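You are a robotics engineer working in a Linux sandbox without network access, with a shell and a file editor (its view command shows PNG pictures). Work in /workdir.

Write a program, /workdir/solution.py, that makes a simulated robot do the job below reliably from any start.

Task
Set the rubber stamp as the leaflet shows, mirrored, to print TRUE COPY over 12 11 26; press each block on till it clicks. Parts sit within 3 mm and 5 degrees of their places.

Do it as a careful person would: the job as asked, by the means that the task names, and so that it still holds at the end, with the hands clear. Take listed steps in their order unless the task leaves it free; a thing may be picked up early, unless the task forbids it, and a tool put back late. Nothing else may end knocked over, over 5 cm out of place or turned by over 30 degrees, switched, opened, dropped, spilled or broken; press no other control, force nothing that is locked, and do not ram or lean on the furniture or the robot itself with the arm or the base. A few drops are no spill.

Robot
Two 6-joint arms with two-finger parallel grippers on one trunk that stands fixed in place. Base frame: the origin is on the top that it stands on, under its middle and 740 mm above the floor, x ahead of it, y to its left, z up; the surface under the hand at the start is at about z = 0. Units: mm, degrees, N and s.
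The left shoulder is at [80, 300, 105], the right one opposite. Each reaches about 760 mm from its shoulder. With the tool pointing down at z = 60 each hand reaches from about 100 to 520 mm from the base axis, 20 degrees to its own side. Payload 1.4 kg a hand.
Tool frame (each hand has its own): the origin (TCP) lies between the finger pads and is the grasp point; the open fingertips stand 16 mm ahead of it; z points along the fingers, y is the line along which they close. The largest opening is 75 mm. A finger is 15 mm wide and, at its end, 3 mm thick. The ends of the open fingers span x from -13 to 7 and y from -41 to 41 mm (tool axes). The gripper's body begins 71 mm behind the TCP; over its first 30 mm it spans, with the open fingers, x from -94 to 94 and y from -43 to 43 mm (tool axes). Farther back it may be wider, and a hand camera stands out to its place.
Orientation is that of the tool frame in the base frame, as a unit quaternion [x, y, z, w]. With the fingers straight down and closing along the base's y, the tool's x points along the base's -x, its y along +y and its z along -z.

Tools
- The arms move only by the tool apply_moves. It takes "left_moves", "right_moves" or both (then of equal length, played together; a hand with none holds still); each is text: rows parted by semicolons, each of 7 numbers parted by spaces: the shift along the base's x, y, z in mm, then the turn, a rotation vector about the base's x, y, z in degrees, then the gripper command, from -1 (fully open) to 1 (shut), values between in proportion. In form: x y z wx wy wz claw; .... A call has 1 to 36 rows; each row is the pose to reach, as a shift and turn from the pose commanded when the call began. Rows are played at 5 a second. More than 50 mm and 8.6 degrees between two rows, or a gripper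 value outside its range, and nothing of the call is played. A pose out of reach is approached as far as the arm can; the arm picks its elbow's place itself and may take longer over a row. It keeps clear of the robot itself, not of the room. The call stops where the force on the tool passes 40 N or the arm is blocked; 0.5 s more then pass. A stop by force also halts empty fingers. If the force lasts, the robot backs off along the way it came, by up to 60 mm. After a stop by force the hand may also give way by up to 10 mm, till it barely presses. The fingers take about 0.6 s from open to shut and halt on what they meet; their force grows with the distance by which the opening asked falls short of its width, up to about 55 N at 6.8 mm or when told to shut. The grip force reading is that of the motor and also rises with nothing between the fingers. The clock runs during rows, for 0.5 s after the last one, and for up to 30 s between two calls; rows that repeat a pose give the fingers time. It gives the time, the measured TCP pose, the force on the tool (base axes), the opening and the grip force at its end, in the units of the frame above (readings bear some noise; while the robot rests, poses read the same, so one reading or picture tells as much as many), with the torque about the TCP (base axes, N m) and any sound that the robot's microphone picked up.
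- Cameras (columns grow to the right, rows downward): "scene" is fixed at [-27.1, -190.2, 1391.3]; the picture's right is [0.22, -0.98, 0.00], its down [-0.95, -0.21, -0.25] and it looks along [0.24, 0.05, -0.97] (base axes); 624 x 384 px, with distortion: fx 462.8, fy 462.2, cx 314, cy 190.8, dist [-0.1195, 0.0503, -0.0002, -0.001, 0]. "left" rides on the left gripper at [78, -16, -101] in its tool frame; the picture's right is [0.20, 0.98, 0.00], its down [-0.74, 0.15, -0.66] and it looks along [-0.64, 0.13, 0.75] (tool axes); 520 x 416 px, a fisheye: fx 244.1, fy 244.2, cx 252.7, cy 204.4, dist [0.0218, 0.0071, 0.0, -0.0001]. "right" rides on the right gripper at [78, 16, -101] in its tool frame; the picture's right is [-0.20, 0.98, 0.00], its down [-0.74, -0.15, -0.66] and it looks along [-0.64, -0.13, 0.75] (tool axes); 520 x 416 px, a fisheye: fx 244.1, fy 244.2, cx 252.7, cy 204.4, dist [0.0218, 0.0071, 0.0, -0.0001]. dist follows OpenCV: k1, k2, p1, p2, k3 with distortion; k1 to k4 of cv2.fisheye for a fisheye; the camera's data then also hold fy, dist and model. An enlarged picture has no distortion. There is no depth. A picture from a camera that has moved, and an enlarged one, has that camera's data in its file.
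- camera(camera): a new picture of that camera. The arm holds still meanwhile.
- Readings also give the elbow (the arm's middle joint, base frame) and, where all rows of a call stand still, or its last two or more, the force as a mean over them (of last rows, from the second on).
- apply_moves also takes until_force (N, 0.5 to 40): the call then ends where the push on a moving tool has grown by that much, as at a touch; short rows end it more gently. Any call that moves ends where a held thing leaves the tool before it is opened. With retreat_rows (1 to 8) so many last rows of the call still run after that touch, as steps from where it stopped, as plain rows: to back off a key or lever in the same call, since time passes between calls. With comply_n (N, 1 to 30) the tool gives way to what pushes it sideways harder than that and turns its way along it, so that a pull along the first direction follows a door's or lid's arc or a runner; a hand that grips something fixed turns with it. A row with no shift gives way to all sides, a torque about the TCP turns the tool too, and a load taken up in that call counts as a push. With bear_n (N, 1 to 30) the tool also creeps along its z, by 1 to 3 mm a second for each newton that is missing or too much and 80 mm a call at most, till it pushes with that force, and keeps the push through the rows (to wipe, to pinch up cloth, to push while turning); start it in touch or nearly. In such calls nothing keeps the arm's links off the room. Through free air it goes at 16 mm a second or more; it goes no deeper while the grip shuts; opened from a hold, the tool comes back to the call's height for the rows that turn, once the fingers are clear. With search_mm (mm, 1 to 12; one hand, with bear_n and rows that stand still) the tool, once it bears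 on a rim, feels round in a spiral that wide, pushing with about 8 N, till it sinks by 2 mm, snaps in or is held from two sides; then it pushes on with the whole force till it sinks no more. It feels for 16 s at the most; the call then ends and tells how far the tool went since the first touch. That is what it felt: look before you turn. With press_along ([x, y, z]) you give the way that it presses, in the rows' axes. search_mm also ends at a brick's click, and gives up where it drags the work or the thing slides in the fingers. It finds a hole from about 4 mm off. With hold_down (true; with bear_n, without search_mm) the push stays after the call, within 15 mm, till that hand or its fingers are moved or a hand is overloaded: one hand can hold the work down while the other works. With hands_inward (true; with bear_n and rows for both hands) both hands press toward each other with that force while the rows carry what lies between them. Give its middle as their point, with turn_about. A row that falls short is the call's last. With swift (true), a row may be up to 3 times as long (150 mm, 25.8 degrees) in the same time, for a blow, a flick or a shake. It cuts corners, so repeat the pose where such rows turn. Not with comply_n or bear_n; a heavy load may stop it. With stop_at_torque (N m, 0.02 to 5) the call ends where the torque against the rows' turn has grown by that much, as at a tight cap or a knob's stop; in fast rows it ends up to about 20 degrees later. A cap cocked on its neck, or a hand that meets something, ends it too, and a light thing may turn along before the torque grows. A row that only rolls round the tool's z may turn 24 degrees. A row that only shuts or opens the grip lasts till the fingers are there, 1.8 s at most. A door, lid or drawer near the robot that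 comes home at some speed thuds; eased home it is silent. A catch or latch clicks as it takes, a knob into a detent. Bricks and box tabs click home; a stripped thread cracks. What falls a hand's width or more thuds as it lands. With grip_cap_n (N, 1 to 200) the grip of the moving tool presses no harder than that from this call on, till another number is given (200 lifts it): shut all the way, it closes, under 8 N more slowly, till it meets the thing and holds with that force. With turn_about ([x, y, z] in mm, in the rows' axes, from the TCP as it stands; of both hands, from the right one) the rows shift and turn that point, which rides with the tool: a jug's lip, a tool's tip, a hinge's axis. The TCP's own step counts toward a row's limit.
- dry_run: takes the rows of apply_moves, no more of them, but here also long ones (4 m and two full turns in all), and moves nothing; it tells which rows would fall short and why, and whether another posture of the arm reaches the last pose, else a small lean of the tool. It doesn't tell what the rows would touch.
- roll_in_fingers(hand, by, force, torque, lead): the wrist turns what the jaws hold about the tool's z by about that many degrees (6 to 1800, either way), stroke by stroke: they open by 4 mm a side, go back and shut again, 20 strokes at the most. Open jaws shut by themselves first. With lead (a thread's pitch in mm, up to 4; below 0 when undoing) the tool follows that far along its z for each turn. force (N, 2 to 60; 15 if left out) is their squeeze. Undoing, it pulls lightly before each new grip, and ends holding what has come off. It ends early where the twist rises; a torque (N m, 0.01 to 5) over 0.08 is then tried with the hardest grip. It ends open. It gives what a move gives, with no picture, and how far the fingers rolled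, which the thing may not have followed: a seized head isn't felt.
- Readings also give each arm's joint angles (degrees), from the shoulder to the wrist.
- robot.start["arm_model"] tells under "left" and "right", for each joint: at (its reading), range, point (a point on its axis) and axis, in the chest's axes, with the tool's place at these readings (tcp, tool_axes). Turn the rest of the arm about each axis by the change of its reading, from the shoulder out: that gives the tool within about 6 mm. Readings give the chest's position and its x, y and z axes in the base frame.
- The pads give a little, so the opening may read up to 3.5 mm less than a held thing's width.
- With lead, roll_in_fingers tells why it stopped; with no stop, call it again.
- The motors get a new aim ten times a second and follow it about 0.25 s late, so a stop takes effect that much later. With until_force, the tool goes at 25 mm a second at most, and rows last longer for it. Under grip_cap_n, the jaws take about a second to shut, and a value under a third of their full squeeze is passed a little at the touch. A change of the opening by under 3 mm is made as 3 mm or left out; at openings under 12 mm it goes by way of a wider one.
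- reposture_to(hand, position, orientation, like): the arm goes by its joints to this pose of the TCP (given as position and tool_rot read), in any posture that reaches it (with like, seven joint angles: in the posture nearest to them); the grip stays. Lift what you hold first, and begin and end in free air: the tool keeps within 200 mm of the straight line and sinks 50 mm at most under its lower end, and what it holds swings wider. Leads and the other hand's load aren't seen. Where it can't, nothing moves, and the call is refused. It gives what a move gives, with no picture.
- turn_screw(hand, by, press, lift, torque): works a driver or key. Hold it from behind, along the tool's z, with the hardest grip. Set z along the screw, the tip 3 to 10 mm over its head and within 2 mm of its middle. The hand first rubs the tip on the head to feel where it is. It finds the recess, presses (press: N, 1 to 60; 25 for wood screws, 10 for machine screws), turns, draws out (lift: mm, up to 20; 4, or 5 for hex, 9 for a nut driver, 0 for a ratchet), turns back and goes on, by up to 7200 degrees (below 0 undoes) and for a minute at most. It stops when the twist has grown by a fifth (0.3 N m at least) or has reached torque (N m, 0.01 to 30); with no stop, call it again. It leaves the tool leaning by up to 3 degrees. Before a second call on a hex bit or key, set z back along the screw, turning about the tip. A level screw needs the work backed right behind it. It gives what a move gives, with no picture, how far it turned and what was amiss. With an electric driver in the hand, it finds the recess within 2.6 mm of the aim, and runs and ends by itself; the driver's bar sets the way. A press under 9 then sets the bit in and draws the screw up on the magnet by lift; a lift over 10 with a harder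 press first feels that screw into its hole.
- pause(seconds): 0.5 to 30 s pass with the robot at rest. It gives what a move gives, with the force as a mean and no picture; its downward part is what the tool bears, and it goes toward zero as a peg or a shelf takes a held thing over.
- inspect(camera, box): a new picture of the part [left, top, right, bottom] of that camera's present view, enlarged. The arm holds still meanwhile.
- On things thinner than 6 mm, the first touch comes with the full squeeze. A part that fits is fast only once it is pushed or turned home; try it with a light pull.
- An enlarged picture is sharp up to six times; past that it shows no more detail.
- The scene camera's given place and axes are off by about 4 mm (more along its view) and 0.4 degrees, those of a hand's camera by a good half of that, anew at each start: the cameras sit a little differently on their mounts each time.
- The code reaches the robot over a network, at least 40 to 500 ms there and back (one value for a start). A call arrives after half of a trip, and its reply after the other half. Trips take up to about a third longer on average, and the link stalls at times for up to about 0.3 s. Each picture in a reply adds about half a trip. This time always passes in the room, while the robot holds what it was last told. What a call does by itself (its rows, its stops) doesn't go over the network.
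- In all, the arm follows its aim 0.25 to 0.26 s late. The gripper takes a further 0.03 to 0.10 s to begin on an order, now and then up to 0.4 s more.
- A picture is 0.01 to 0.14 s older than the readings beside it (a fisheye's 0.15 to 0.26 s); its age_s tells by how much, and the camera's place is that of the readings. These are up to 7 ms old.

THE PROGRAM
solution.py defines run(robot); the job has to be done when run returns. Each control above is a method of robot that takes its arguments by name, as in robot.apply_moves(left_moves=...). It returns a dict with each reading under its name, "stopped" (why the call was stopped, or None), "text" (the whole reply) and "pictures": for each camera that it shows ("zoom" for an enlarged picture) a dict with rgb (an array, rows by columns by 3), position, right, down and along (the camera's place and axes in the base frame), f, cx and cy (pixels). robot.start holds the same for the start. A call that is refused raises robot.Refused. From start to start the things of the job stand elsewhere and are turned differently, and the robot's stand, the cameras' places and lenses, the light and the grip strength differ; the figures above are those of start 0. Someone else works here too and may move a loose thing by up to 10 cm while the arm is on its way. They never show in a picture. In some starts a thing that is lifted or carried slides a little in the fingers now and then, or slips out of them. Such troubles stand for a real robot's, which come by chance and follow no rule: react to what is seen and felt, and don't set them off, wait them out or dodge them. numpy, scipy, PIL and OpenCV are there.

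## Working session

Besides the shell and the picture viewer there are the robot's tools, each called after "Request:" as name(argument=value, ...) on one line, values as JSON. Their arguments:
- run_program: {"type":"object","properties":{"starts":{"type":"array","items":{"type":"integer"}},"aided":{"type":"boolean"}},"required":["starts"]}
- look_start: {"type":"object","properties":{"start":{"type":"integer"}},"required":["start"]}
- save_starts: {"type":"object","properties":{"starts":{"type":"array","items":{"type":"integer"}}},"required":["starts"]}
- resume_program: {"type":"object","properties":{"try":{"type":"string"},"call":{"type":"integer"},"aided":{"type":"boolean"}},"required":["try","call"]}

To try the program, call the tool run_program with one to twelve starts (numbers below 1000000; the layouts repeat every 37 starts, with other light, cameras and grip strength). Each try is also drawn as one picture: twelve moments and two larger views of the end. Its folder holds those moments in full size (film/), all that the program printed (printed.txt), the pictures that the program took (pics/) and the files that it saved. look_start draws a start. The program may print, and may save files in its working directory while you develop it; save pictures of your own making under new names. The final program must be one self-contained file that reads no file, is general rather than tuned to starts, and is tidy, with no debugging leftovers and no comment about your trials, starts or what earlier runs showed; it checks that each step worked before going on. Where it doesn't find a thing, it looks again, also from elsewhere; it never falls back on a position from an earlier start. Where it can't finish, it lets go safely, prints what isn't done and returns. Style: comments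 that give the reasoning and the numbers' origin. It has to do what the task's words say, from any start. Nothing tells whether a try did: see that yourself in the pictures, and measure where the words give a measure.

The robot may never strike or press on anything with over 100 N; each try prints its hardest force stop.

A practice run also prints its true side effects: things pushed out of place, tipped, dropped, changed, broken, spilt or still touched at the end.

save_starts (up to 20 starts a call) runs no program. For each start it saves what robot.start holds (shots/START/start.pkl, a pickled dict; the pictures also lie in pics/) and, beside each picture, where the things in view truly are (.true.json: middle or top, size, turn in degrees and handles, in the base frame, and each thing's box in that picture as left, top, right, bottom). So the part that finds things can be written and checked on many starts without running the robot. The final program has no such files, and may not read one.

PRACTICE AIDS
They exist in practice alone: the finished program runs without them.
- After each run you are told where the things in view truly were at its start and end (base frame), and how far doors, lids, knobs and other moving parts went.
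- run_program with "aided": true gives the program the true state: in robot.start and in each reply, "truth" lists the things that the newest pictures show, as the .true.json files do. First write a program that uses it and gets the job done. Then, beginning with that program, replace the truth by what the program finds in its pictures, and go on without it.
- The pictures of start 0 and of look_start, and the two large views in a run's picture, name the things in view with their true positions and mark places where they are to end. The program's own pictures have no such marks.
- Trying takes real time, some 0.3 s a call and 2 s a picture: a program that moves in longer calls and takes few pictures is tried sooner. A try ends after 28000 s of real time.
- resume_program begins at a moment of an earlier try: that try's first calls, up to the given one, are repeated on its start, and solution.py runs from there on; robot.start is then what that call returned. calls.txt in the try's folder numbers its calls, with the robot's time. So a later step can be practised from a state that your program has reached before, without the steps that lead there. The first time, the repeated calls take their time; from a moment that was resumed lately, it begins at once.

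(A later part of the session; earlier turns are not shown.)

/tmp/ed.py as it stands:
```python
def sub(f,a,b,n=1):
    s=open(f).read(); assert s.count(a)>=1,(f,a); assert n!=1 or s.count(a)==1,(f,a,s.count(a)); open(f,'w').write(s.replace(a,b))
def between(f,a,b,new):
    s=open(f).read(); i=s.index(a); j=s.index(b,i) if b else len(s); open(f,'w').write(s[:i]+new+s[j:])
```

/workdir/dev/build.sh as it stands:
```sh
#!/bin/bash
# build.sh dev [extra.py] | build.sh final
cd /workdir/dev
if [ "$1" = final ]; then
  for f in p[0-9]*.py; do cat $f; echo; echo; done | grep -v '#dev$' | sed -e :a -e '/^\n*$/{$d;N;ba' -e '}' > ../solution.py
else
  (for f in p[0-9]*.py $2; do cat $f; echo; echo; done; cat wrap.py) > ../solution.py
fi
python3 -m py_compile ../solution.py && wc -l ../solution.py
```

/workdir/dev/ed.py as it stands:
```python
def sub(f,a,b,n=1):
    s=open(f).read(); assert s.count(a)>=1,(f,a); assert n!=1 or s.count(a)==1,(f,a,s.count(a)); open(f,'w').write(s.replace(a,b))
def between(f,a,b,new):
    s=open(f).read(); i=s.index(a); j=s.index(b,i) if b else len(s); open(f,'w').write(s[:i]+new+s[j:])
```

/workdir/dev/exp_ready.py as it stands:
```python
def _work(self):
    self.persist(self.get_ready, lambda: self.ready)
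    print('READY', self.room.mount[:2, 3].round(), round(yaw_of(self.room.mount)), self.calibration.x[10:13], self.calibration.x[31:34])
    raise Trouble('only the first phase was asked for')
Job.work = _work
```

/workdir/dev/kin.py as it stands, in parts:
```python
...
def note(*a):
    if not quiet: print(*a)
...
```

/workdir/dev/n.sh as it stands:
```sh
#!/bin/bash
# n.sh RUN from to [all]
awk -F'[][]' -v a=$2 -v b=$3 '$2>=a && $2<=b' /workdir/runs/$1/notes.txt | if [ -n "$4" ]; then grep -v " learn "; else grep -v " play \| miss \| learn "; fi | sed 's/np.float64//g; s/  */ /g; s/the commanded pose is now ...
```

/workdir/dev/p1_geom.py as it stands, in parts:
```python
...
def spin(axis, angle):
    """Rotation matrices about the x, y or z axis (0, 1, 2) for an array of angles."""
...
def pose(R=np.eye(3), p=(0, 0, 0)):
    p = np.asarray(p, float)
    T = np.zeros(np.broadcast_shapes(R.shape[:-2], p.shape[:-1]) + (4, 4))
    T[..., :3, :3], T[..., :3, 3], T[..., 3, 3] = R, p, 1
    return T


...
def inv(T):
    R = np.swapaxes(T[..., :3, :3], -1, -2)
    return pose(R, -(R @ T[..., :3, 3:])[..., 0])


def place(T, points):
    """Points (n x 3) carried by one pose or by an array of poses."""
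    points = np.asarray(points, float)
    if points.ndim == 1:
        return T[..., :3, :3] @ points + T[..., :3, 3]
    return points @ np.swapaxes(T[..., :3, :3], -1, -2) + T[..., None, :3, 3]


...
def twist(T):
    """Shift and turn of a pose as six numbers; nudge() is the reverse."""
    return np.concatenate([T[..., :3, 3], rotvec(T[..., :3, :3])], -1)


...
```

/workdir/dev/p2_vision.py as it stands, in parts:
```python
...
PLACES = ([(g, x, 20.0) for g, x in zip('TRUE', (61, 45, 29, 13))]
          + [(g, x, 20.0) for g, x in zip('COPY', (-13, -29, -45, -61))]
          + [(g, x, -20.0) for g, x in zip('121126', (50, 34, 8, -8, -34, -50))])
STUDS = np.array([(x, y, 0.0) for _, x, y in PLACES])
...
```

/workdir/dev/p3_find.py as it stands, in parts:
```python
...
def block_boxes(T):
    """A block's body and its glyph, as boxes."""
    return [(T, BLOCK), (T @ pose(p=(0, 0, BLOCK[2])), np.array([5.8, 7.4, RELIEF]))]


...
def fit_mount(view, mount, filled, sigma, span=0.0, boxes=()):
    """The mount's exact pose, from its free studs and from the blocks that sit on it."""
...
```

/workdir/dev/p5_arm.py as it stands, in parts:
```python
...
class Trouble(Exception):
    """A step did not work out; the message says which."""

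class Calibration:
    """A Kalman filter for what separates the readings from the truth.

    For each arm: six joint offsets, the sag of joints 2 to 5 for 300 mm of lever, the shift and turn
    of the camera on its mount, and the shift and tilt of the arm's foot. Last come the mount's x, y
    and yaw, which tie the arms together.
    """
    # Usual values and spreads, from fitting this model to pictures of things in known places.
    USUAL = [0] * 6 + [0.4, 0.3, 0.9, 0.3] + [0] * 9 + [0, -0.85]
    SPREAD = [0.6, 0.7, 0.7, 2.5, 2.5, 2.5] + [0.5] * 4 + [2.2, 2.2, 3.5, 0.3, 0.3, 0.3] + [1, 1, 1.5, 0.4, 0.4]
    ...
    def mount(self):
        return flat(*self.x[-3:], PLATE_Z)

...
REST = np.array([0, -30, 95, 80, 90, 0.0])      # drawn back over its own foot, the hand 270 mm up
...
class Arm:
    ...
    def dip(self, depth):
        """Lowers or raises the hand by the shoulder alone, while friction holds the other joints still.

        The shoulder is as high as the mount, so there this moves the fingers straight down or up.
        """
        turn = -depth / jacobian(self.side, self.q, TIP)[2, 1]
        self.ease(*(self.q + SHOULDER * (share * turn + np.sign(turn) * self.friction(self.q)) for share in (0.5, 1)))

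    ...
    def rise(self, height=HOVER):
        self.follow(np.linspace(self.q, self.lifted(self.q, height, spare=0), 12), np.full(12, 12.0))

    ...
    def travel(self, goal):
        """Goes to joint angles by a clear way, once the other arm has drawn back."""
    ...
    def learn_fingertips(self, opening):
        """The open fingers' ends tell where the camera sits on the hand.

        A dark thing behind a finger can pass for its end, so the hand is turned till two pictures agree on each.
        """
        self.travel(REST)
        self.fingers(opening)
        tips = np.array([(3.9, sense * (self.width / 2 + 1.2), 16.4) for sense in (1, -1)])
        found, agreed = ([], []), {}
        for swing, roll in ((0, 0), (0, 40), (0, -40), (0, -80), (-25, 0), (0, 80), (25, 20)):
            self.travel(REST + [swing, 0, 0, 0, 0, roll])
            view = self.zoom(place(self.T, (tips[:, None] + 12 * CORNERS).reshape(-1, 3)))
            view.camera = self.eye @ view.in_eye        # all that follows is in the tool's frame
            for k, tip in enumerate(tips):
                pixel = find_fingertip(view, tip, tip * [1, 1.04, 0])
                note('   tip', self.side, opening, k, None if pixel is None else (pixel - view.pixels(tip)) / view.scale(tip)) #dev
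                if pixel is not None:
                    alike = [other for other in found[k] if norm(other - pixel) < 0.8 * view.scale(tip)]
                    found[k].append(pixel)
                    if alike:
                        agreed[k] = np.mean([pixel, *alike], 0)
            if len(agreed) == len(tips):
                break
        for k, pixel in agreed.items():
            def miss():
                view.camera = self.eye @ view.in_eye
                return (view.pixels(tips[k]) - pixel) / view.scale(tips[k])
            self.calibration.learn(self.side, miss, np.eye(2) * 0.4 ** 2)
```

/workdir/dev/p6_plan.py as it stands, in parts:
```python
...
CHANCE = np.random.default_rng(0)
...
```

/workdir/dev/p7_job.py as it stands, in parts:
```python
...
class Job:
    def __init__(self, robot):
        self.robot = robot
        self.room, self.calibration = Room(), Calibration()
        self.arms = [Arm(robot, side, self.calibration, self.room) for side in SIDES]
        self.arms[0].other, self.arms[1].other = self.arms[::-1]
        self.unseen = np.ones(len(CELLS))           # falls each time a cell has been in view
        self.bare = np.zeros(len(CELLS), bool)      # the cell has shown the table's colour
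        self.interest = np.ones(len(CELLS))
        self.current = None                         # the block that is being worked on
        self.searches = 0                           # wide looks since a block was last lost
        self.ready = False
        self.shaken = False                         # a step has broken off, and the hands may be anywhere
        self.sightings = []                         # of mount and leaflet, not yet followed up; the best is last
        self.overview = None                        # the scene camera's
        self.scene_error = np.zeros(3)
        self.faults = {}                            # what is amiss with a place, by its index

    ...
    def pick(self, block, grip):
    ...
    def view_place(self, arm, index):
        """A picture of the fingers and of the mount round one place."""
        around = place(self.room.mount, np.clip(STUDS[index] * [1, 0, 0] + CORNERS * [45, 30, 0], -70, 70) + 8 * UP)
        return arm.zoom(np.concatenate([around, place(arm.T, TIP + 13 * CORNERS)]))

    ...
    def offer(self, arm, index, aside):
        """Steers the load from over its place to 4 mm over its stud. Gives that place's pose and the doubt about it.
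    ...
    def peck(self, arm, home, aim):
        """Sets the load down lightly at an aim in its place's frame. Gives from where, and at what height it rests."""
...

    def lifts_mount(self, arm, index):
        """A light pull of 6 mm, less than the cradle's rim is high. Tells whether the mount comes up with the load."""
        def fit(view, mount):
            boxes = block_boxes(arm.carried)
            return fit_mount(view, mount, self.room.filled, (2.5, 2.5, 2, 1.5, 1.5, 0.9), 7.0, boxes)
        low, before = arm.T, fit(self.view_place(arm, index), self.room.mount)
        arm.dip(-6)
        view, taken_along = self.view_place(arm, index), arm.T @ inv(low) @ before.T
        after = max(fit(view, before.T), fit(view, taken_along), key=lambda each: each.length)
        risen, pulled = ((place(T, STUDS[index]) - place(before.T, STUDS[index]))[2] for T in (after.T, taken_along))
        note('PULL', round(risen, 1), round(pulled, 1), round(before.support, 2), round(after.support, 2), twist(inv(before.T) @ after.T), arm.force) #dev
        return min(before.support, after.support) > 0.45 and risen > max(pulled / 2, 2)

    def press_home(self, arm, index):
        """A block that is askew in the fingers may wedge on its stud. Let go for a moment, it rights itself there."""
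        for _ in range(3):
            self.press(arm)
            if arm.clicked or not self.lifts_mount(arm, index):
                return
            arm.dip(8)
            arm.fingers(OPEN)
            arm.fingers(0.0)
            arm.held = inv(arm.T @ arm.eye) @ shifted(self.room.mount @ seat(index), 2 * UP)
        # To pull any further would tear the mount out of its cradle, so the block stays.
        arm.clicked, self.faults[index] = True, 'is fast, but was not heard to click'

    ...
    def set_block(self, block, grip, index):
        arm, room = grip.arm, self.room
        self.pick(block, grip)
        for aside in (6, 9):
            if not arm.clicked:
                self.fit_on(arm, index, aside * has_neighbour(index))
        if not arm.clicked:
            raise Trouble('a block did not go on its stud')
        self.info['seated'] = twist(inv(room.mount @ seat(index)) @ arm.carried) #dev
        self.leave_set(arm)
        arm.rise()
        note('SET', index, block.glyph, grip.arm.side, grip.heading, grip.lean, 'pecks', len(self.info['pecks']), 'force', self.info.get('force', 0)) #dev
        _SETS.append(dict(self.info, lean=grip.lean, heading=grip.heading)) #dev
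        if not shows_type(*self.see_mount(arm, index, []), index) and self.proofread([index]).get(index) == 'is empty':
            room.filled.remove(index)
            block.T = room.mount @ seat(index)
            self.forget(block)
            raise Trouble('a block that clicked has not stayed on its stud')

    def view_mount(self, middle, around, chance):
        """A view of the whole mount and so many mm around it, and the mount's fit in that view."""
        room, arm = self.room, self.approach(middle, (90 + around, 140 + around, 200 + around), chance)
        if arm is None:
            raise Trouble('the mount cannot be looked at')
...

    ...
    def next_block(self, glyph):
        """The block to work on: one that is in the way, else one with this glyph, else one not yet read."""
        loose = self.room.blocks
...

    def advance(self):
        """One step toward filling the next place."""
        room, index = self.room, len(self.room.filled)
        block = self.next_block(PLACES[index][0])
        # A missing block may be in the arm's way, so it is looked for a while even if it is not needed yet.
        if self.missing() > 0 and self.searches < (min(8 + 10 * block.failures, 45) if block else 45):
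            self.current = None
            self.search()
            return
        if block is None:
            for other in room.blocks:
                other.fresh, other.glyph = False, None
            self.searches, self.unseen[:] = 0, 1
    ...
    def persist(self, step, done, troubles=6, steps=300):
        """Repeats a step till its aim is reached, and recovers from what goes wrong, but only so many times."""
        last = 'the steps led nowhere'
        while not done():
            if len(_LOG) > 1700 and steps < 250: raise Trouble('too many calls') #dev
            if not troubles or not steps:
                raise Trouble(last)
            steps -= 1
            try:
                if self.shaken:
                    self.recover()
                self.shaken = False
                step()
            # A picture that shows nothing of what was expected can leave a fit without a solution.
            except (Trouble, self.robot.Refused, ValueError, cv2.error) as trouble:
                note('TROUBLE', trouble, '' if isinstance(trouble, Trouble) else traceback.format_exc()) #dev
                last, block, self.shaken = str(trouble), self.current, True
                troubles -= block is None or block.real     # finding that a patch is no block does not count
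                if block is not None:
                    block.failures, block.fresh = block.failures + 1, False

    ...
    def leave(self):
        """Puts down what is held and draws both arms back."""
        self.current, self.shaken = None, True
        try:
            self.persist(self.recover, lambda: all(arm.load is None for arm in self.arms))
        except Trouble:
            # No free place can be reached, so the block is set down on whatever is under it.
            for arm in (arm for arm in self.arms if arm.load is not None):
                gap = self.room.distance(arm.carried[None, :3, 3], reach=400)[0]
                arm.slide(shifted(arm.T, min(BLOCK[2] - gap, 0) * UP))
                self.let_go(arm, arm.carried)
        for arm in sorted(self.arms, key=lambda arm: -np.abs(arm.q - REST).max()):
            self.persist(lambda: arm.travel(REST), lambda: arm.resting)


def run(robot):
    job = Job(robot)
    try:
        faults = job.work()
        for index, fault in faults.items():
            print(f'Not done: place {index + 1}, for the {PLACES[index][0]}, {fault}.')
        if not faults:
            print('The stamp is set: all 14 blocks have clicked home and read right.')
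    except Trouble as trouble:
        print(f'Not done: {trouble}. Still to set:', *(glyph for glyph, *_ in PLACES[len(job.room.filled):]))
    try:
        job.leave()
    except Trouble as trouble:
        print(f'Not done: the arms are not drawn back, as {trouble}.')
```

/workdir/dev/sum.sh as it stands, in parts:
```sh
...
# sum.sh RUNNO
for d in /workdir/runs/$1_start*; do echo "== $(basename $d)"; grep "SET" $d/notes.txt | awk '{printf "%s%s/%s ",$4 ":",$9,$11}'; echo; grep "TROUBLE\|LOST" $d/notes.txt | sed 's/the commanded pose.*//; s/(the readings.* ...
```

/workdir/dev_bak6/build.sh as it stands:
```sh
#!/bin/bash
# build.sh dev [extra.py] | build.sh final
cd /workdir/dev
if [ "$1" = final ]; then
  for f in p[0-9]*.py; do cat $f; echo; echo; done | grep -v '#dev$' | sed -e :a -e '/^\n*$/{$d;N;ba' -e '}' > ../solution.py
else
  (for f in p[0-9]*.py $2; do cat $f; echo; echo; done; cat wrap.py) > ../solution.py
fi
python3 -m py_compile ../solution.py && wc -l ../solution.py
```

```bash
cd /workdir/runs; for s in 137 24; do echo == $s; grep "tip \|learn\|TROUBLE" 032_start$s/notes.txt | sed 's/  */ /g' | cut -c1-70 | paste -sd'|' | sed 's/learn right/LR/g; s/learn left/LL/g; s/tip right/R/g; s/tip left/L/g'; done; for s in 83 32 129; do echo == $s;  grep -c "tip " 032_start$s/notes.txt; grep "learn" 032_start$s/notes.txt | awk '{printf "%s ",$NF}'; echo; done
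```

```text
== 137
[13] R 75.0 0 [1.76 0.79]|[13] R 75.0 1 [1.72 0.81]|[15] R 75.0 0 [1.92 0.72]|[15] R 75.0 1 [1.79 1.06]|[15] LR [-1.93 -0.77] 0.7|[15] LR [-0.32 -0.23] 0.2|[19] R 35.0 0 [-0.13 -0.85]|[19] R 35.0 1 [-0.75 -0.67]|[21] R 35.0 0 [ 0. -0.38]|[21] R 35.0 1 [-0.55 -0.22]|[21] LR [-0.02 0.37] 0.6|[21] LR [0.54 0.11] 1.3|[24] LR [ 9.06 -9.45 -7.51 0.21 3.15 -2.78] 5.8|[28] LR [-7.69 3.6 8.78 -2.6 2.02 -0.6 ] 6.7|[30] LR [0.23 2.94 0.19 0.71 0.06 0.3 ] 5.5|[32] LR [-1.32 -1.39 2.34 -0.54 -0.02 -0.04] 7.9|[36] L 75.0 0 [-0.5 3.01]|[36] L 75.0 1 [0.19 2.96]|[38] L 75.0 0 [4.67 2.64]|[38] L 75.0 1 [0.24 2.54]|[40] L 75.0 0 [-0.05 3.08]|[40] L 75.0 1 [0.52 2.43]|[40] LL [-0.64 -2.73] 1.3|[40] LL [ 0.04 -0.54] 0.6|[44] L 35.0 0 [0.05 0.1 ]|[44] L 35.0 1 [-0.43 -0.08]|[46] L 35.0 0 [ 0.16 -0.25]|[46] L 35.0 1 [-0.32 -0.35]|[46] LL [-0.17 0.22] 0.3|[46] LL [0.36 0.3 ] 0.9|[48] LL [ 6.59 -4.58 -2.3 -0.07 -0.37 0.11] 5.4|[51] LL [-1.63 5.05 -0.24 1.79 -1.45 0.19] 13.0|[54] LL [ 0.48 3.07 -0.21 0.13 -0.13 0.18] 6.7|[56] LL [ 3.3 0.03 2.97 -0.42 -0.62 -0.36] 8.1
== 24
[13] L 75.0 0 [ 1.24 -0.19]|[13] L 75.0 1 [-0.6 -1.09]|[15] L 75.0 0 [ 1.19 -0.19]|[15] L 75.0 1 None|[17] L 75.0 0 None|[17] L 75.0 1 None|[19] L 75.0 0 [ 1.15 -0.44]|[19] L 75.0 1 [-0.67 -1.34]|[19] LL [-1.12 0.52] 0.2|[19] LL [1.35 0.84] 1.3|[23] L 35.0 0 None|[23] L 35.0 1 [7.25 0.25]|[25] L 35.0 0 [-0.19 0.58]|[25] L 35.0 1 [-6.13 -5.58]|[27] L 35.0 0 None|[27] L 35.0 1 [-0.13 -0.14]|[29] L 35.0 0 [ 0.27 -0.24]|[29] L 35.0 1 None|[31] L 35.0 0 [0.75 0.02]|[31] L 35.0 1 [ 0.22 -0.31]|[31] LL [-0.55 0. ] 1.2|[31] LL [-0.05 0.25] 0.3|[33] LL [-7.28 2.42 -0.41 -0.79 -0.76 0.12] 1.5|[36] LL [ 8.47 -5.56 2.67 -0.01 -1.63 0.45] 2.7|[38] LL [-0.5 1.43 0.25 -0.03 -0.77 0.07] 1.7|[40] LL [-2.1 1.2 -2.27 0.69 0.13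 0.41] 12.0|[45] R 75.0 0 [3.99 0.68]|[45] R 75.0 1 [1.65 1.07]|[47] R 75.0 0 [3.91 1.07]|[47] R 75.0 1 [-5.46 4.8 ]|[49] R 75.0 0 [3.65 1.47]|[49] R 75.0 1 [1.63 1.76]|[49] LR [-3.69 -1.41] 2.6|[49] LR [ 1.18 -0.23] 0.4|[53] R 35.0 0 [ 0.6 -0.54]|[53] R 35.0 1 [ 0.18 -0.25]|[55] R 35.0 0 [ 0.49 -0.63]|[55] R 35.0 1 [-7.94 6.99]|[57] R 35.0 0 [ 0.61 -0.45]|[57] R 35.0 1 [ 0.11 -0.29]|[57] LR [-0.62 0.47] 2.4|[57] LR [-0.02 0.19] 0.2|[59] LR [-10.36 -2.31 -4.06 2.22 0.06 0.01] 6.1|[62] LR [-0.88 -1.06 1.28 1.65 2.39 -0.52] 8.6|[64] LR [-2.52 2.02 1.8 0.22 0.82 0.02] 6.2|[66] LR [ 0.32 -0.67 0.1 -0.84 0.07 0.32] 5.1
== 83
18
1.1 0.8 0.5 0.9 2.0 2.6 3.5 8.6 0.9 0.3 1.2 0.8 6.6 6.2 6.3 3.4 
== 32
16
2.4 1.6 0.5 0.1 2.5 7.0 10.8 8.0 1.7 0.5 1.3 0.0 15.0 2.0 18.5 7.2 
== 129
22
0.0 0.2 0.2 1.4 2.1 15.3 9.2 8.9 0.0 0.7 0.2 0.2 8.2 0.5 4.0 4.4 
```

```bash
cd /workdir/dev; cat > /tmp/a.py <<'E'
exec(open('ed.py').read())
sub('p5_arm.py','''        for swing, roll in ((0, 0), (0, 40), (0, -40), (0, -80), (-25, 0), (0, 80), (25, 20)):
            self.travel(REST + [swing, 0, 0, 0, 0, roll])
''','''        for swing, roll in ((0, 0), (0, -40), (0, -80), (-25, 0), (0, 40), (0, 80), (25, 20), (25, -60)):
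            self.travel(REST + [swing, 0, 0, 0, 0, roll + CHANCE.uniform(-8, 8)])
''')
E
python3 - < /tmp/a.py; grep -n "^CHANCE" p*.py; cat > exp_wedge.py <<'E'
_listen, _measure, _fit_on = Arm.listen, Job.measure_load, Job.fit_on
_S = dict(deaf=False, tilt=0)
def listen(self, reply):
    if not _S['deaf']: _listen(self, reply)
Arm.listen = listen
def measure(self, arm, view):
    c = _measure(self, arm, view)
    if _S['tilt']:
        arm.held = arm.held @ pose(p=(0, 0, -9)) @ pose(spin(1, _S['tilt'])) @ pose(p=(0, 0, 9)); note('TILTED', _S['tilt']); _S['tilt'] = 0
    return c
Job.measure_load = measure
def fit_on(self, arm, index, aside):
    first = index not in _S; _S[index] = 1
    _S['deaf'] = index == 1
    if first and index in (0, 2, 4, 6):
        home, _ = self.offer(arm, index, aside)
        at, h = self.peck(arm, home, np.array([-1.5, 2.5 if index % 4 else -2.5]))
        note('ONTOP', h); self.press_home(arm, index)
        if arm.clicked: return
        arm.rise()
    if first: _S['tilt'] = {0: 11, 2: -10, 3: 10, 4: -13, 5: 13, 6: 8, 7: -11}.get(index, 0)
    try: _fit_on(self, arm, index, aside)
    finally: _S['deaf'] = False; _S['tilt'] = 0
Job.fit_on = fit_on
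def _work(self):
    room = self.room
    self.persist(self.get_ready, lambda: self.ready, 9)
    while len(room.filled) < 8:
        count = len(room.filled)
        self.persist(self.advance, lambda: len(room.filled) > count, 30)
    raise Trouble(f'only the first row was asked for {self.faults}')
Job.work = _work
E
./build.sh dev exp_wedge.py
```

```text
p6_plan.py:10:CHANCE = np.random.default_rng(0)
2485 ../solution.py
```

Request:
run_program(starts=[137,24,42,113,129])

```text
start 137: the program ran to its end; ended at 1750 s after 890 calls; force stops 0; side effects: none; picture: runs/033_start137/film.png
truly, at the start (base frame, mm): letter t block middle [84.0, -110.0, 7.0], turned 82.0 degrees; letter r block middle [126.0, 32.0, 7.0], turned 108.0 degrees; letter u block middle [132.0, 103.0, 7.0], turned -25.0 degrees; letter e block middle [329.0, -383.0, 7.0], turned -38.0 degrees; letter c block middle [402.0, -224.0, 7.0], turned -143.0 degrees; letter o block middle [99.0, -33.0, 7.0], turned 123.0 degrees; letter p block middle [315.0, -127.0, 7.0], turned -61.0 degrees; letter y block middle [33.0, 87.0, 7.0], turned 1.0 degrees; figure one block middle [141.0, -301.0, 7.0], turned 138.0 degrees; figure two block middle [334.0, 110.0, 7.0], turned 105.0 degrees; figure one block middle [396.0, -302.0, 7.0], turned 18.0 degrees; figure one block middle [64.0, -173.0, 7.0], turned 171.0 degrees; figure two block middle [328.0, -30.0, 7.0], turned -31.0 degrees; figure six block middle [243.0, 78.0, 7.0], turned 72.0 degrees; stamp mount middle [225.0, -105.0, 51.0], turned -86.0 degrees; leaflet middle [552.0, -44.0, 133.0], turned -91.0 degrees
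truly, at the end (base frame, mm): letter t block middle [249.0, -165.0, 91.0], turned -86.0 degrees; letter r block middle [248.0, -149.0, 91.0], turned -85.0 degrees; letter u block middle [247.0, -133.0, 91.0], turned -86.0 degrees; letter e block middle [246.0, -117.0, 91.0], turned -87.0 degrees; letter c block middle [244.0, -91.0, 91.0], turned -85.0 degrees; letter o block middle [243.0, -75.0, 91.0], turned -86.0 degrees; letter p block middle [242.0, -59.0, 91.0], turned -85.0 degrees; letter y block middle [241.0, -43.0, 91.0], turned -86.0 degrees; figure one block middle [252.0, -374.0, 9.0], turned 64.0 degrees; figure two block middle [329.0, 107.0, 9.0], turned -150.0 degrees; figure one block middle [392.0, -304.0, 9.0], turned -88.0 degrees; figure one block middle [324.0, -230.0, 9.0], turned -100.0 degrees; figure two block middle [331.0, -35.0, 9.0], turned -62.0 degrees; figure six block middle [199.0, 51.0, 9.0], turned -170.0 degrees; stamp mount middle [225.0, -105.0, 51.0], turned -86.0 degrees; leaflet middle [555.0, -43.0, 133.0], turned -91.0 degrees
Not done: only the first row was asked for {1: 'is fast, but was not heard to click'}. Still to set: 1 2 1 1 2 6
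calls 888 real s 3315 cpu 70

start 24: the program ran to its end; ended at 1974 s after 977 calls; force stops 1, the hardest at 82 N; side effects: vr stamp mount tipped; picture: runs/033_start24/film.png
truly, at the start (base frame, mm): letter t block middle [63.0, 110.0, 7.0], turned -175.0 degrees; letter r block middle [220.0, -76.0, 7.0], turned 92.0 degrees; letter u block middle [359.0, -76.0, 7.0], turned 122.0 degrees; letter e block middle [323.0, 33.0, 7.0], turned -133.0 degrees; letter c block middle [120.0, 169.0, 7.0], turned -95.0 degrees; letter o block middle [315.0, 282.0, 7.0], turned 153.0 degrees; letter p block middle [213.0, -144.0, 7.0], turned 45.0 degrees; letter y block middle [168.0, 215.0, 7.0], turned -28.0 degrees; figure one block middle [157.0, -10.0, 7.0], turned -69.0 degrees; figure two block middle [311.0, 137.0, 7.0], turned -74.0 degrees; figure one block middle [300.0, 224.0, 7.0], turned 22.0 degrees; figure one block middle [264.0, -77.0, 7.0], turned 84.0 degrees; figure two block middle [252.0, 361.0, 7.0], turned -164.0 degrees; figure six block middle [133.0, 28.0, 7.0], turned -89.0 degrees; leaflet middle [499.0, 202.0, 133.0], turned -77.0 degrees; stamp mount middle [220.0, 65.0, 51.0], turned -81.0 degrees
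truly, at the end (base frame, mm): letter t block middle [263.0, -91.0, 22.0], turned -169.0 degrees; letter r block middle [279.0, -88.0, 22.0], turned -169.0 degrees; letter u block middle [270.0, -55.0, 9.0], turned 10.0 degrees; letter e block middle [374.0, 99.0, 9.0], turned -118.0 degrees; letter o block middle [325.0, 272.0, 9.0], turned -87.0 degrees; letter p block middle [175.0, -122.0, 9.0], turned 179.0 degrees; letter y block middle [348.0, 200.0, 9.0], turned -102.0 degrees; figure two block middle [311.0, 133.0, 9.0], turned -43.0 degrees; figure one block middle [273.0, 231.0, 9.0], turned 82.0 degrees; figure one block middle [262.0, -38.0, 9.0], turned -171.0 degrees; figure two block middle [250.0, 365.0, 9.0], turned 91.0 degrees; figure six block middle [328.0, 48.0, 9.0], turned -44.0 degrees; leaflet middle [499.0, 202.0, 133.0], turned -77.0 degrees; stamp mount middle [314.0, -35.0, 26.0], turned -169.0 degrees
Not done: a block is not plain to see. Still to set: R U E C O P Y 1 2 1 1 2 6
calls 977 real s 3597 cpu 295

start 42: the program ran to its end; ended at 2661 s after 1267 calls; force stops 0; side effects: vr stamp mount tipped; picture: runs/033_start42/film.png
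truly, at the start (base frame, mm): letter t block middle [378.0, -201.0, 7.0], turned -124.0 degrees; letter r block middle [433.0, 35.0, 7.0], turned 170.0 degrees; letter u block middle [242.0, 91.0, 7.0], turned -96.0 degrees; letter e block middle [555.0, 27.0, 7.0], turned -44.0 degrees; letter c block middle [410.0, -136.0, 7.0], turned 86.0 degrees; letter o block middle [557.0, -217.0, 7.0], turned -112.0 degrees; letter p block middle [450.0, 98.0, 7.0], turned 133.0 degrees; letter y block middle [373.0, 61.0, 7.0], turned 172.0 degrees; figure one block middle [628.0, -218.0, 7.0], turned 18.0 degrees; figure two block middle [284.0, -42.0, 7.0], turned 87.0 degrees; figure one block middle [571.0, 82.0, 7.0], turned -179.0 degrees; figure one block middle [497.0, 62.0, 7.0], turned 120.0 degrees; figure two block middle [311.0, -159.0, 7.0], turned -74.0 degrees; figure six block middle [369.0, -86.0, 7.0], turned -55.0 degrees; stamp mount middle [515.0, -71.0, 51.0], turned -10.0 degrees; leaflet middle [643.0, 223.0, 133.0], turned -3.0 degrees
truly, at the end (base frame, mm): letter t block middle [519.0, 175.0, 11.0], turned 88.0 degrees; letter r block middle [518.0, 159.0, 11.0], turned 88.0 degrees; letter u block middle [198.0, -25.0, 9.0], turned 144.0 degrees; letter e block middle [346.0, -7.0, 9.0], turned -135.0 degrees; letter c block middle [373.0, -168.0, 9.0], turned 102.0 degrees; letter o block middle [378.0, -319.0, 9.0], turned 68.0 degrees; letter p block middle [538.0, 123.0, 7.0], turned 148.0 degrees; letter y block middle [300.0, 50.0, 9.0], turned 61.0 degrees; figure one block middle [380.0, -258.0, 9.0], turned -71.0 degrees; figure two block middle [229.0, 26.0, 9.0], turned 23.0 degrees; figure one block middle [350.0, 195.0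, 9.0], turned 105.0 degrees; figure one block middle [270.0, -23.0, 9.0], turned -130.0 degrees; figure two block middle [301.0, -153.0, 9.0], turned -45.0 degrees; figure six block middle [248.0, -99.0, 9.0], turned 123.0 degrees; stamp mount middle [483.0, 116.0, 43.0], turned 87.0 degrees
Not done: a block is not plain to see. Still to set: R U E C O P Y 1 2 1 1 2 6
calls 1267 real s 4554 cpu 224

start 113: the program ran to its end; ended at 1642 s after 888 calls; force stops 0; side effects: vr stamp mount tipped; picture: runs/033_start113/film.png
truly, at the start (base frame, mm): letter t block middle [182.0, -84.0, 7.0], turned 123.0 degrees; letter r block middle [375.0, 62.0, 7.0], turned 147.0 degrees; letter u block middle [248.0, 266.0, 7.0], turned -135.0 degrees; letter e block middle [424.0, 32.0, 7.0], turned -179.0 degrees; letter c block middle [461.0, -198.0, 7.0], turned 177.0 degrees; letter o block middle [268.0, 102.0, 7.0], turned 164.0 degrees; letter p block middle [368.0, -158.0, 7.0], turned -47.0 degrees; letter y block middle [384.0, -34.0, 7.0], turned -50.0 degrees; figure one block middle [391.0, -230.0, 7.0], turned 127.0 degrees; figure two block middle [282.0, -244.0, 7.0], turned 45.0 degrees; figure one block middle [134.0, -44.0, 7.0], turned -135.0 degrees; figure one block middle [184.0, -255.0, 7.0], turned -14.0 degrees; figure two block middle [179.0, -167.0, 7.0], turned -68.0 degrees; figure six block middle [302.0, 230.0, 7.0], turned -45.0 degrees; stamp mount middle [272.0, -40.0, 51.0], turned -82.0 degrees; leaflet middle [579.0, 35.0, 133.0], turned -75.0 degrees
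truly, at the end (base frame, mm): letter t block middle [334.0, 92.0, 22.0], turned -106.0 degrees; letter r block middle [449.0, -100.0, 9.0], turned 147.0 degrees; letter u block middle [248.0, 266.0, 7.0], turned -135.0 degrees; letter e block middle [426.0, 23.0, 9.0], turned -74.0 degrees; letter c block middle [450.0, -201.0, 9.0], turned -78.0 degrees; letter o block middle [268.0, 102.0, 7.0], turned 164.0 degrees; letter p block middle [395.0, -143.0, 9.0], turned 117.0 degrees; letter y block middle [374.0, -52.0, 9.0], turned -79.0 degrees; figure one block middle [391.0, -230.0, 7.0], turned 127.0 degrees; figure two block middle [280.0, -250.0, 9.0], turned -90.0 degrees; figure one block middle [173.0, -124.0, 9.0], turned 135.0 degrees; figure one block middle [273.0, -319.0, 9.0], turned 106.0 degrees; figure two block middle [249.0, -202.0, 9.0], turned 159.0 degrees; figure six block middle [302.0, 230.0, 7.0], turned -45.0 degrees; stamp mount middle [308.0, 163.0, 26.0], turned -106.0 degrees
Not done: the mount is not plain to see. Still to set: R U E C O P Y 1 2 1 1 2 6
calls 888 real s 3084 cpu 80

start 129: the program ran to its end; ended at 2440 s after 1242 calls; force stops 0; side effects: vr stamp mount tipped; picture: runs/033_start129/film.png
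truly, at the start (base frame, mm): letter t block middle [225.0, 163.0, 7.0], turned -94.0 degrees; letter r block middle [541.0, 142.0, 7.0], turned -109.0 degrees; letter u block middle [644.0, 314.0, 7.0], turned -112.0 degrees; letter e block middle [345.0, 19.0, 7.0], turned -6.0 degrees; letter c block middle [105.0, 56.0, 7.0], turned -103.0 degrees; letter o block middle [313.0, 415.0, 7.0], turned 105.0 degrees; letter p block middle [492.0, 119.0, 7.0], turned -136.0 degrees; letter y block middle [574.0, 383.0, 7.0], turned -60.0 degrees; figure one block middle [127.0, 121.0, 7.0], turned 152.0 degrees; figure two block middle [571.0, 462.0, 7.0], turned 16.0 degrees; figure one block middle [434.0, 11.0, 7.0], turned 167.0 degrees; figure one block middle [247.0, -56.0, 7.0], turned -146.0 degrees; figure two block middle [326.0, 246.0, 7.0], turned -5.0 degrees; figure six block middle [455.0, 87.0, 7.0], turned 67.0 degrees; stamp mount middle [422.0, 184.0, 51.0], turned -144.0 degrees; leaflet middle [678.0, -11.0, 133.0], turned -140.0 degrees
truly, at the end (base frame, mm): letter t block middle [447.0, 124.0, 60.0], turned -153.0 degrees; letter r block middle [461.0, 132.0, 60.0], turned -153.0 degrees; letter u block middle [449.0, 352.0, 9.0], turned 98.0 degrees; letter e block middle [343.0, 10.0, 9.0], turned -141.0 degrees; letter c block middle [199.0, 49.0, 9.0], turned -28.0 degrees; letter o block middle [300.0, 419.0, 9.0], turned -77.0 degrees; letter p block middle [469.0, 69.0, 9.0], turned -139.0 degrees; letter y block middle [427.0, 444.0, 9.0], turned -77.0 degrees; figure one block middle [173.0, 117.0, 9.0], turned -132.0 degrees; figure two block middle [371.0, 501.0, 9.0], turned 122.0 degrees; figure one block middle [429.0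, 18.0, 9.0], turned 152.0 degrees; figure one block middle [223.0, -25.0, 9.0], turned -26.0 degrees; figure two block middle [322.0, 269.0, 9.0], turned -111.0 degrees; figure six block middle [301.0, 70.0, 9.0], turned -128.0 degrees; stamp mount middle [515.0, 124.0, 26.0], turned -153.0 degrees
Not done: no block with the R was found. Still to set: R U E C O P Y 1 2 1 1 2 6
calls 1242 real s 4223 cpu 192
```

```bash
cd /workdir/runs; for s in 24 42 113 129; do echo == $s; grep "PULL\|HEARD\|TILTED\|ONTOP\|SET\|TROUBLE" 033_start$s/notes.txt | sed 's/  */ /g' | cut -c1-110 | head -17; done; echo == 137; grep "PULL\|HEARD\|TILTED\|ONTOP\|SET\|TROUBLE" 033_start137/notes.txt | sed 's/  */ /g' | cut -c1-110
```

```text
== 24
[163] TROUBLE the right arm stopped in row 15 (right hand): the held thing left the tool; the commanded pose i
[171] TROUBLE a block is not plain to see 
[202] TROUBLE how a block lies is not plain 
[312] ONTOP 4.124349098747972
[322] PULL 0.9 2.8 0.91 0.91 [ 0.41 -0.09 0.81 -0.14 -0.15 0.12] [-0.6 0. -1.9]
[325] TILTED 11
[339] PULL 2.9 3.1 0.82 0.95 [ 0.18 0.46 1.8 -0.04 -1.04 0. ] [ 0.1 0.9 -0.1]
[345] HEARD snap
[348] SET 0 T right 0 10 pecks 1 force 23
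[383] HEARD snap
[391] PULL 1.7 1.8 0.81 0.81 [-0.4 0.13 1.24 0.2 -0.54 -0.21] [ 1.2 1.2 -1. ]
[406] PULL 1.0 1.5 0.84 0.78 [-0.23 0.06 0.74 -0.13 -0.34 0.09] [ 1.1 1.7 -0.8]
[421] PULL 1.3 1.1 0.8 0.82 [-0.2 -0.26 1.01 0.21 -0.24 -0.02] [ 1.3 0.7 -2.4]
[436] PULL 1.7 1.5 0.81 0.79 [-0.02 -0.2 1.3 0.25 -0.33 0. ] [ 1.4 1.8 -1.7]
[451] PULL 1.3 1.6 0.82 0.87 [-0.08 0.3 1.37 -0.12 -0.02 0.01] [0.3 2.9 0.8]
[465] TROUBLE the mount is not plain to see 
[470] TROUBLE the right arm fell short of its aim 
== 42
[82] TROUBLE something is in the way of the fingers 
[125] ONTOP 5.91244440274914
[131] TROUBLE the right arm stopped in row 2 (right hand): the arm was blocked; the commanded pose is now the 
[133] TROUBLE the right arm fell short of its aim 
[189] HEARD snap
[192] SET 0 T right 180 45 pecks 5 force 19
[284] TROUBLE how a block lies is not plain 
[436] HEARD snap
[445] PULL 0.9 0.5 0.9 0.85 [ 0.19 -1.05 0.67 0.16 -0.2 -0.07] [-1.4 -2. -3.4]
[460] PULL 2.0 1.7 0.88 0.89 [-0.47 -0.19 1.61 0.15 -0.45 -0.01] [ 3.7 1.7 -0.6]
[473] PULL 1.0 1.4 0.85 0.83 [ 0.53 -0.12 0.62 0.18 -0.35 -0.05] [ 3.9 2. -0.1]
[515] TROUBLE a block did not go on its stud 
[518] HEARD thud
[518] TROUBLE the right arm stopped in row 14 (right hand): the held thing left the tool; the commanded pose i
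[525] TROUBLE the right arm fell short of its aim 
[577] TROUBLE how a block lies is not plain 
[620] TROUBLE how a block lies is not plain 
== 113
[74] TROUBLE how a block lies is not plain 
[109] TROUBLE the fingers did not get down round a block 
[112] TROUBLE how a block lies is not plain 
[192] ONTOP 1.1543082647737375
[194] HEARD snap
[197] SET 0 T right 0 0 pecks 1 force 19
[295] HEARD snap
[304] PULL 2.5 2.1 0.78 0.84 [-0.38 -0.17 2.48 0.01 -0.02 0.02] [ 2. 2. -0.7]
[317] PULL 2.4 3.1 0.81 0.77 [-0.3 0.09 2.65 0.21 0.4 -0.11] [ 0.8 1.6 -0.3]
[330] PULL 0.8 1.1 0.82 0.83 [ 0.07 0.22 0.9 -0.2 0.04 -0.16] [ 0.8 1.8 -2.2]
[387] TROUBLE the mount is not plain to see 
[391] HEARD pop
[392] TROUBLE the right arm fell short of its aim 
[398] TROUBLE the right arm fell short of its aim 
[403] TROUBLE the right arm fell short of its aim 
[409] TROUBLE the right arm fell short of its aim 
[415] TROUBLE the right arm fell short of its aim 
== 129
[73] TROUBLE a block is not plain to see 
[79] TROUBLE a block is not plain to see 
[81] TROUBLE a block is not plain to see 
[83] TROUBLE a block is not plain to see 
[85] TROUBLE a block is not plain to see 
[286] ONTOP 5.984168617048988
[296] PULL -0.0 5.0 0.92 0.95 [-0.11 0.18 0.12 0.15 0.21 0.04] [ 0.4 -0.9 0.3]
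[299] TILTED 11
[299] TROUBLE the block sits badly in the fingers 
[325] HEARD snap
[328] SET 0 T left 0 10 pecks 1 force 23
[351] PULL 0.8 3.3 0.88 0.91 [-0.59 -0.56 0.83 0.04 0.08 0.12] [ 2.8 -2.4 -0.6]
[376] HEARD snap
[383] PULL 3.0 2.8 0.93 0.91 [-1.51 -0.11 2.86 0.48 0.02 0.11] [ 1.9 -1. -1. ]
[396] PULL 1.3 1.4 0.91 0.86 [-0.31 0.11 1.38 -0.08 0.01 -0.06] [ 2.3 -0.8 -2. ]
[430] TROUBLE the mount is not plain to see 
[432] TROUBLE the left arm fell short of its aim 
== 137
[167] TROUBLE the right arm fell short of its aim 
[192] TROUBLE the right arm fell short of its aim 
[296] TROUBLE how a block lies is not plain 
[391] ONTOP 4.152044176489026
[401] PULL 0.1 6.1 0.92 0.88 [ 0.2 0.26 0.24 0.2 0.16 -0.19] [-0.1 0.3 -0.8]
[404] TILTED 11
[432] PULL 5.1 5.2 0.9 0.93 [-0.13 0.08 2.77 0.07 -2.15 0.1 ] [0.9 2.3 0.2]
[437] HEARD snap
[440] SET 0 T right 0 10 pecks 4 force 19
[459] HEARD snap
[466] PULL 5.0 5.2 0.87 0.86 [0.36 0.27 4.94 0.71 0.2 0.31] [ 0.7 2.2 -1.2]
[479] PULL 3.9 4.4 0.9 0.85 [-0.13 -0.07 4.04 0.68 0.54 -0.09] [ 0.6 1.4 -1.1]
[492] PULL 6.4 5.9 0.83 0.91 [ 0.41 0.25 6.37 1.21 0.54 -0.03] [ 1.2 0.6 -0.5]
[497] SET 1 R right 0 20 pecks 1 force 31
[511] ONTOP 5.079318687845424
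[521] PULL 0.6 5.3 0.74 0.75 [-0.15 -0.04 0.63 0.16 0.24 0.01] [1.4 1.7 0.3]
[524] TILTED -10
[524] TROUBLE the block sits badly in the fingers 
[546] HEARD snap
[549] SET 2 U right 0 10 pecks 1 force 19
[558] TILTED 10
[570] PULL 2.6 3.5 0.73 0.72 [-0.19 0.34 2.3 -0.07 -1.42 -0.09] [ 0.3 1.1 -1.7]
[576] HEARD snap
[579] SET 3 E right 0 0 pecks 1 force 23
[595] ONTOP 5.297540393706763
[605] PULL 0.2 6.1 0.7 0.71 [ 0.12 0.4 0.19 0.07 0.05 -0.08] [0.7 1.5 0.3]
[608] TILTED -13
[628] PULL -0.0 6.4 0.8 0.79 [ 0.1 -0.07 -0.01 -0.1 0.03 0.19] [1. 1.1 1.4]
[659] PULL 0.1 5.7 0.81 0.76 [ 0.35 -0.02 0.09 0.18 -0.04 0.03] [ 1.3 0.8 -0.1]
[699] PULL 0.3 6.6 0.77 0.78 [-0.21 0.24 0.21 0.15 0.01 -0.02] [1.8 1.2 0.4]
[722] PULL -0.0 7.0 0.85 0.83 [-0.34 -0.15 -0.04 -0.01 0.05 0.17] [ 0. -1.2 -1. ]
[758] TROUBLE a block did not go on its stud 
[785] HEARD snap
[788] SET 4 C right 0 0 pecks 1 force 23
[798] TILTED 13
[817] PULL 3.3 3.3 0.74 0.75 [-0.97 -0.08 2.34 2.51 0.24 -0.32] [ 0.5 2.3 -0.7]
[822] HEARD snap
[825] SET 5 O right 0 0 pecks 2 force 19
[840] ONTOP 0.6117518622515465
[843] HEARD snap
[846] SET 6 P right 0 0 pecks 1 force 23
[855] TILTED -11
[855] TROUBLE the block sits badly in the fingers 
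[883] HEARD snap
[886] SET 7 Y right 0 10 pecks 1 force 19
```

```bash
cd /workdir/dev; cat > /tmp/a.py <<'E'
exec(open('ed.py').read())
between('p7_job.py','    def lifts_mount(self, arm, index):','    def press_home(','''    def lifts_mount(self, arm, index):
        """A light pull, within the 8 mm of the cradle's rim. Tells whether the mount comes up with the load."""
        def fit(view, mount):
            boxes = block_boxes(arm.carried)
            return fit_mount(view, mount, self.room.filled, (2.5, 2.5, 2, 1.5, 1.5, 0.9), 7.0, boxes)

        def rise(mount):
            return (place(mount, STUDS[index]) - place(before.T, STUDS[index]))[2]
        before = fit(self.view_place(arm, index), self.room.mount)
        in_hand = inv(arm.T) @ before.T
        for asked in range(6, 18, 2):       # under the mount's weight the soft arm rises far less than asked
            if rise(arm.T @ in_hand) < 4:
                arm.dip(rise(arm.T @ in_hand) - asked)
        view = self.view_place(arm, index)
        after = max(fit(view, before.T), fit(view, arm.T @ in_hand), key=lambda each: each.length)
        note('PULL', round(rise(after.T), 1), round(rise(arm.T @ in_hand), 1), round(before.support, 2), round(after.support, 2), twist(inv(before.T) @ after.T), arm.force) #dev
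        return min(before.support, after.support) > 0.45 and rise(after.T) > max(rise(arm.T @ in_hand) / 2, 2)

''')
sub('p5_arm.py','''class Calibration:
''','''class Hopeless(Exception):
    """There is no use in trying again; the message says why."""


class Calibration:
''')
sub('p7_job.py','''        self.sightings = []  ''','''        self.mount_in_doubt = False                 # work on the mount has begun, and has not ended well
        self.sightings = []  ''')
sub('p7_job.py','''        self.pick(block, grip)
        for aside in''','''        self.pick(block, grip)
        self.mount_in_doubt = True
        for aside in''')
sub('p7_job.py','''            raise Trouble('a block that clicked has not stayed on its stud')
''','''            raise Trouble('a block that clicked has not stayed on its stud')
        self.mount_in_doubt = False
''')
sub('p7_job.py','''        block = self.next_block(PLACES[index][0])
''','''        if self.mount_in_doubt and all(self.view_mount(room.mount[:3, 3], 0, k)[1].support < 0.45 for k in range(5)):
            raise Hopeless('the mount is no longer seated in its cradle')
        self.mount_in_doubt = False
        block = self.next_block(PLACES[index][0])
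''')
sub('p7_job.py','''                raise Trouble(last)''','''                raise Hopeless(last)''')
sub('p7_job.py','''raise Trouble('too many calls')''','''raise Hopeless('too many calls')''')
sub('p7_job.py','''        except Trouble:
            # No free''','''        except Hopeless:
            # No free''')
sub('p7_job.py','''    except Trouble as trouble:
        print(f'Not done: {trouble}. Still''','''    except Hopeless as reason:
        print(f'Not done: {reason}. Still''')
sub('p7_job.py','''    except Trouble as trouble:
        print(f'Not done: the arms are not drawn back, as {trouble}.')''','''    except (Trouble, Hopeless) as reason:
        print(f'Not done: the arms are not drawn back, as {reason}.')''')
sub('exp_wedge.py','raise Trouble(f','raise Hopeless(f')
sub('exp_wedge.py','len(room.filled) < 8','len(room.filled) < 4')
sub('exp_wedge.py','{0: 11, 2: -10, 3: 10,','{0: 10, 2: 11, 3: 9,')
sub('exp_wedge.py','index in (0, 2, 4, 6)','index in (2,)')
sub('exp_ready.py','raise Trouble','raise Hopeless')
E
python3 - < /tmp/a.py; grep -n "def press_home" -B3 p7_job.py | cut -c1-100; grep -n "except" p*.py; grep -h "proof" /workdir/runs/02[1-9]_*/notes.txt | awk '{print $(NF-1)}' | sort -n | head -8 | paste -s; ./build.sh dev exp_wedge.py; bash n.sh 033_start137 160 194 | cut -c1-150 | head -30;  bash n.sh 033_start137 166 168 a | cut -c1-200
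```

```text
492-        note('PULL', round(rise(after.T), 1), round(rise(arm.T @ in_hand), 1), round(before.supp
493-        return min(before.support, after.support) > 0.45 and rise(after.T) > max(rise(arm.T @ in
494-
495:    def press_home(self, arm, index):
p5_arm.py:233:        except self.robot.Refused as refusal:
p5_arm.py:263:        except self.robot.Refused:
p7_job.py:672:            except (Trouble, self.robot.Refused, ValueError, cv2.error) as trouble:
p7_job.py:694:        except Hopeless:
p7_job.py:712:    except Hopeless as reason:
p7_job.py:716:    except (Trouble, Hopeless) as reason:
pnp.py:28:            except Exception as x: print('fail');continue
0.57	0.57	0.66	0.67	0.68	0.69	0.73	0.74
2500 ../solution.py
[162] resting 1.6 1.1 0.96 96 0.0
[162] look right [ 399.64 -218.55 9.57] up [-0.01 -0. 1. ] 
[162] glyph C 1 0.948 ('O', 1) 0.831
[164] resting 1.58 1.21 1.0 87 0.0
[164] look right [ 61.55 -172.54 8.56] up [1. 0. 0.01] 
[164] put 1.99 right lean -24 room -1.0 to [ 300. -300. 7.3] up [ 1. -0. -0.]
[166] confirm 1.0 87 0.0 [ 0.07 0.38 -1.21 -0.33 0.35 -0.07]
[167] SHORT ["row 1 (row 1: the arm would meet the robot's body; short by 14.0 mm and 1.0 degrees)"]
[167] TROUBLE the right arm fell short of its aim 
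[167] reposture refused [ 0. -0. -0.01 -0.01 -0. 0. ]
[168] in step True [-0.01 -0.71 -0.47 0.69 -0.18 0.09]
[170] resting 1.39 0.88 0.81 87 0.0
[170] look right [ 314.48 -126.61 8.05] up [ 1. -0. -0.01] 
[170] put 0.06 right lean 43 room 4.3 to [ 350. -150. 10.28] up [0.28 0. 0.96]
[172] confirm 0.95 107 0.0 [ 0.04 1.01 -0.67 -0.87 0.32 -0.05]
[173] settle 0 1.9 [ 1.28 -0.55 1.23]
[174] settle 1 1.2 [0.67 0.68 0.74]
[175] gripped [ 0.34 0.8 0.1 0.14 -0.11 0.42] -0.7
[179] held 0.81 45 [1.37 0.01 1.51 0.21 0.86 0.31] [0.2 0.13 0.85 1. 0.63 0.68]
[181] down [-0.81 0.22 1.99] up [ 0.25 -0.01 0.97]
[185] resting 1.42 0.96 0.8 92 0.0
[185] look right [ 349.98 -154.07 8.92] up [-0.01 -0. 1. ] 
[185] glyph P 1 0.959 ('R', 1) 0.844
[188] resting 1.75 1.35 0.91 126 0.0
[188] look left [ 83.34 -110.79 8.4 ] up [1. 0.01 0. ] 
[188] put 0.19 right lean -32 room 2.3 to [ 275. -275. 10.28] up [0.28 0. 0.96]
[191] confirm 1.0 97 0.0 [-0.81 -1.95 -0.35 -0.02 0.14 -1.3 ]
[192] SHORT ["row 1 (row 1: the arm would meet the robot's body; short by 11.0 mm and 2.0 degrees)"]
[192] TROUBLE the right arm fell short of its aim 
[193] in step True [ 0.15 -0.1 0.02 0.01 0.04 0.09]
[166] confirm 1.0 87 0.0 [ 0.07 0.38 -1.21 -0.33 0.35 -0.07]
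[167] play right 5 {} lead [0. 0. 0. 0. 0. 0.] F [-1.1 -1.6 -0.1] w 34.6 
[167] SHORT ["row 1 (row 1: the arm would meet the robot's body; short by 14.0 mm and 1.0 degrees)"]
[167] miss [ 0.84 -4.42 -3.95 7.8 0.32 0.19] [-1.2 -0.4 32.57]
[167] TROUBLE the right arm fell short of its aim 
[167] reposture refused [ 0. -0. -0.01 -0.01 -0. 0. ]
[168] in step True [-0.01 -0.71 -0.47 0.69 -0.18 0.09]
```

```bash
cd /workdir/dev; cat > /tmp/a.py <<'E'
exec(open('ed.py').read())
sub('p7_job.py','''            room.filled.remove(index)
''','''            room.filled.remove(index)
            self.faults.pop(index, None)
''')
E
python3 - < /tmp/a.py; ./build.sh dev exp_wedge.py
```

```text
2501 ../solution.py
```

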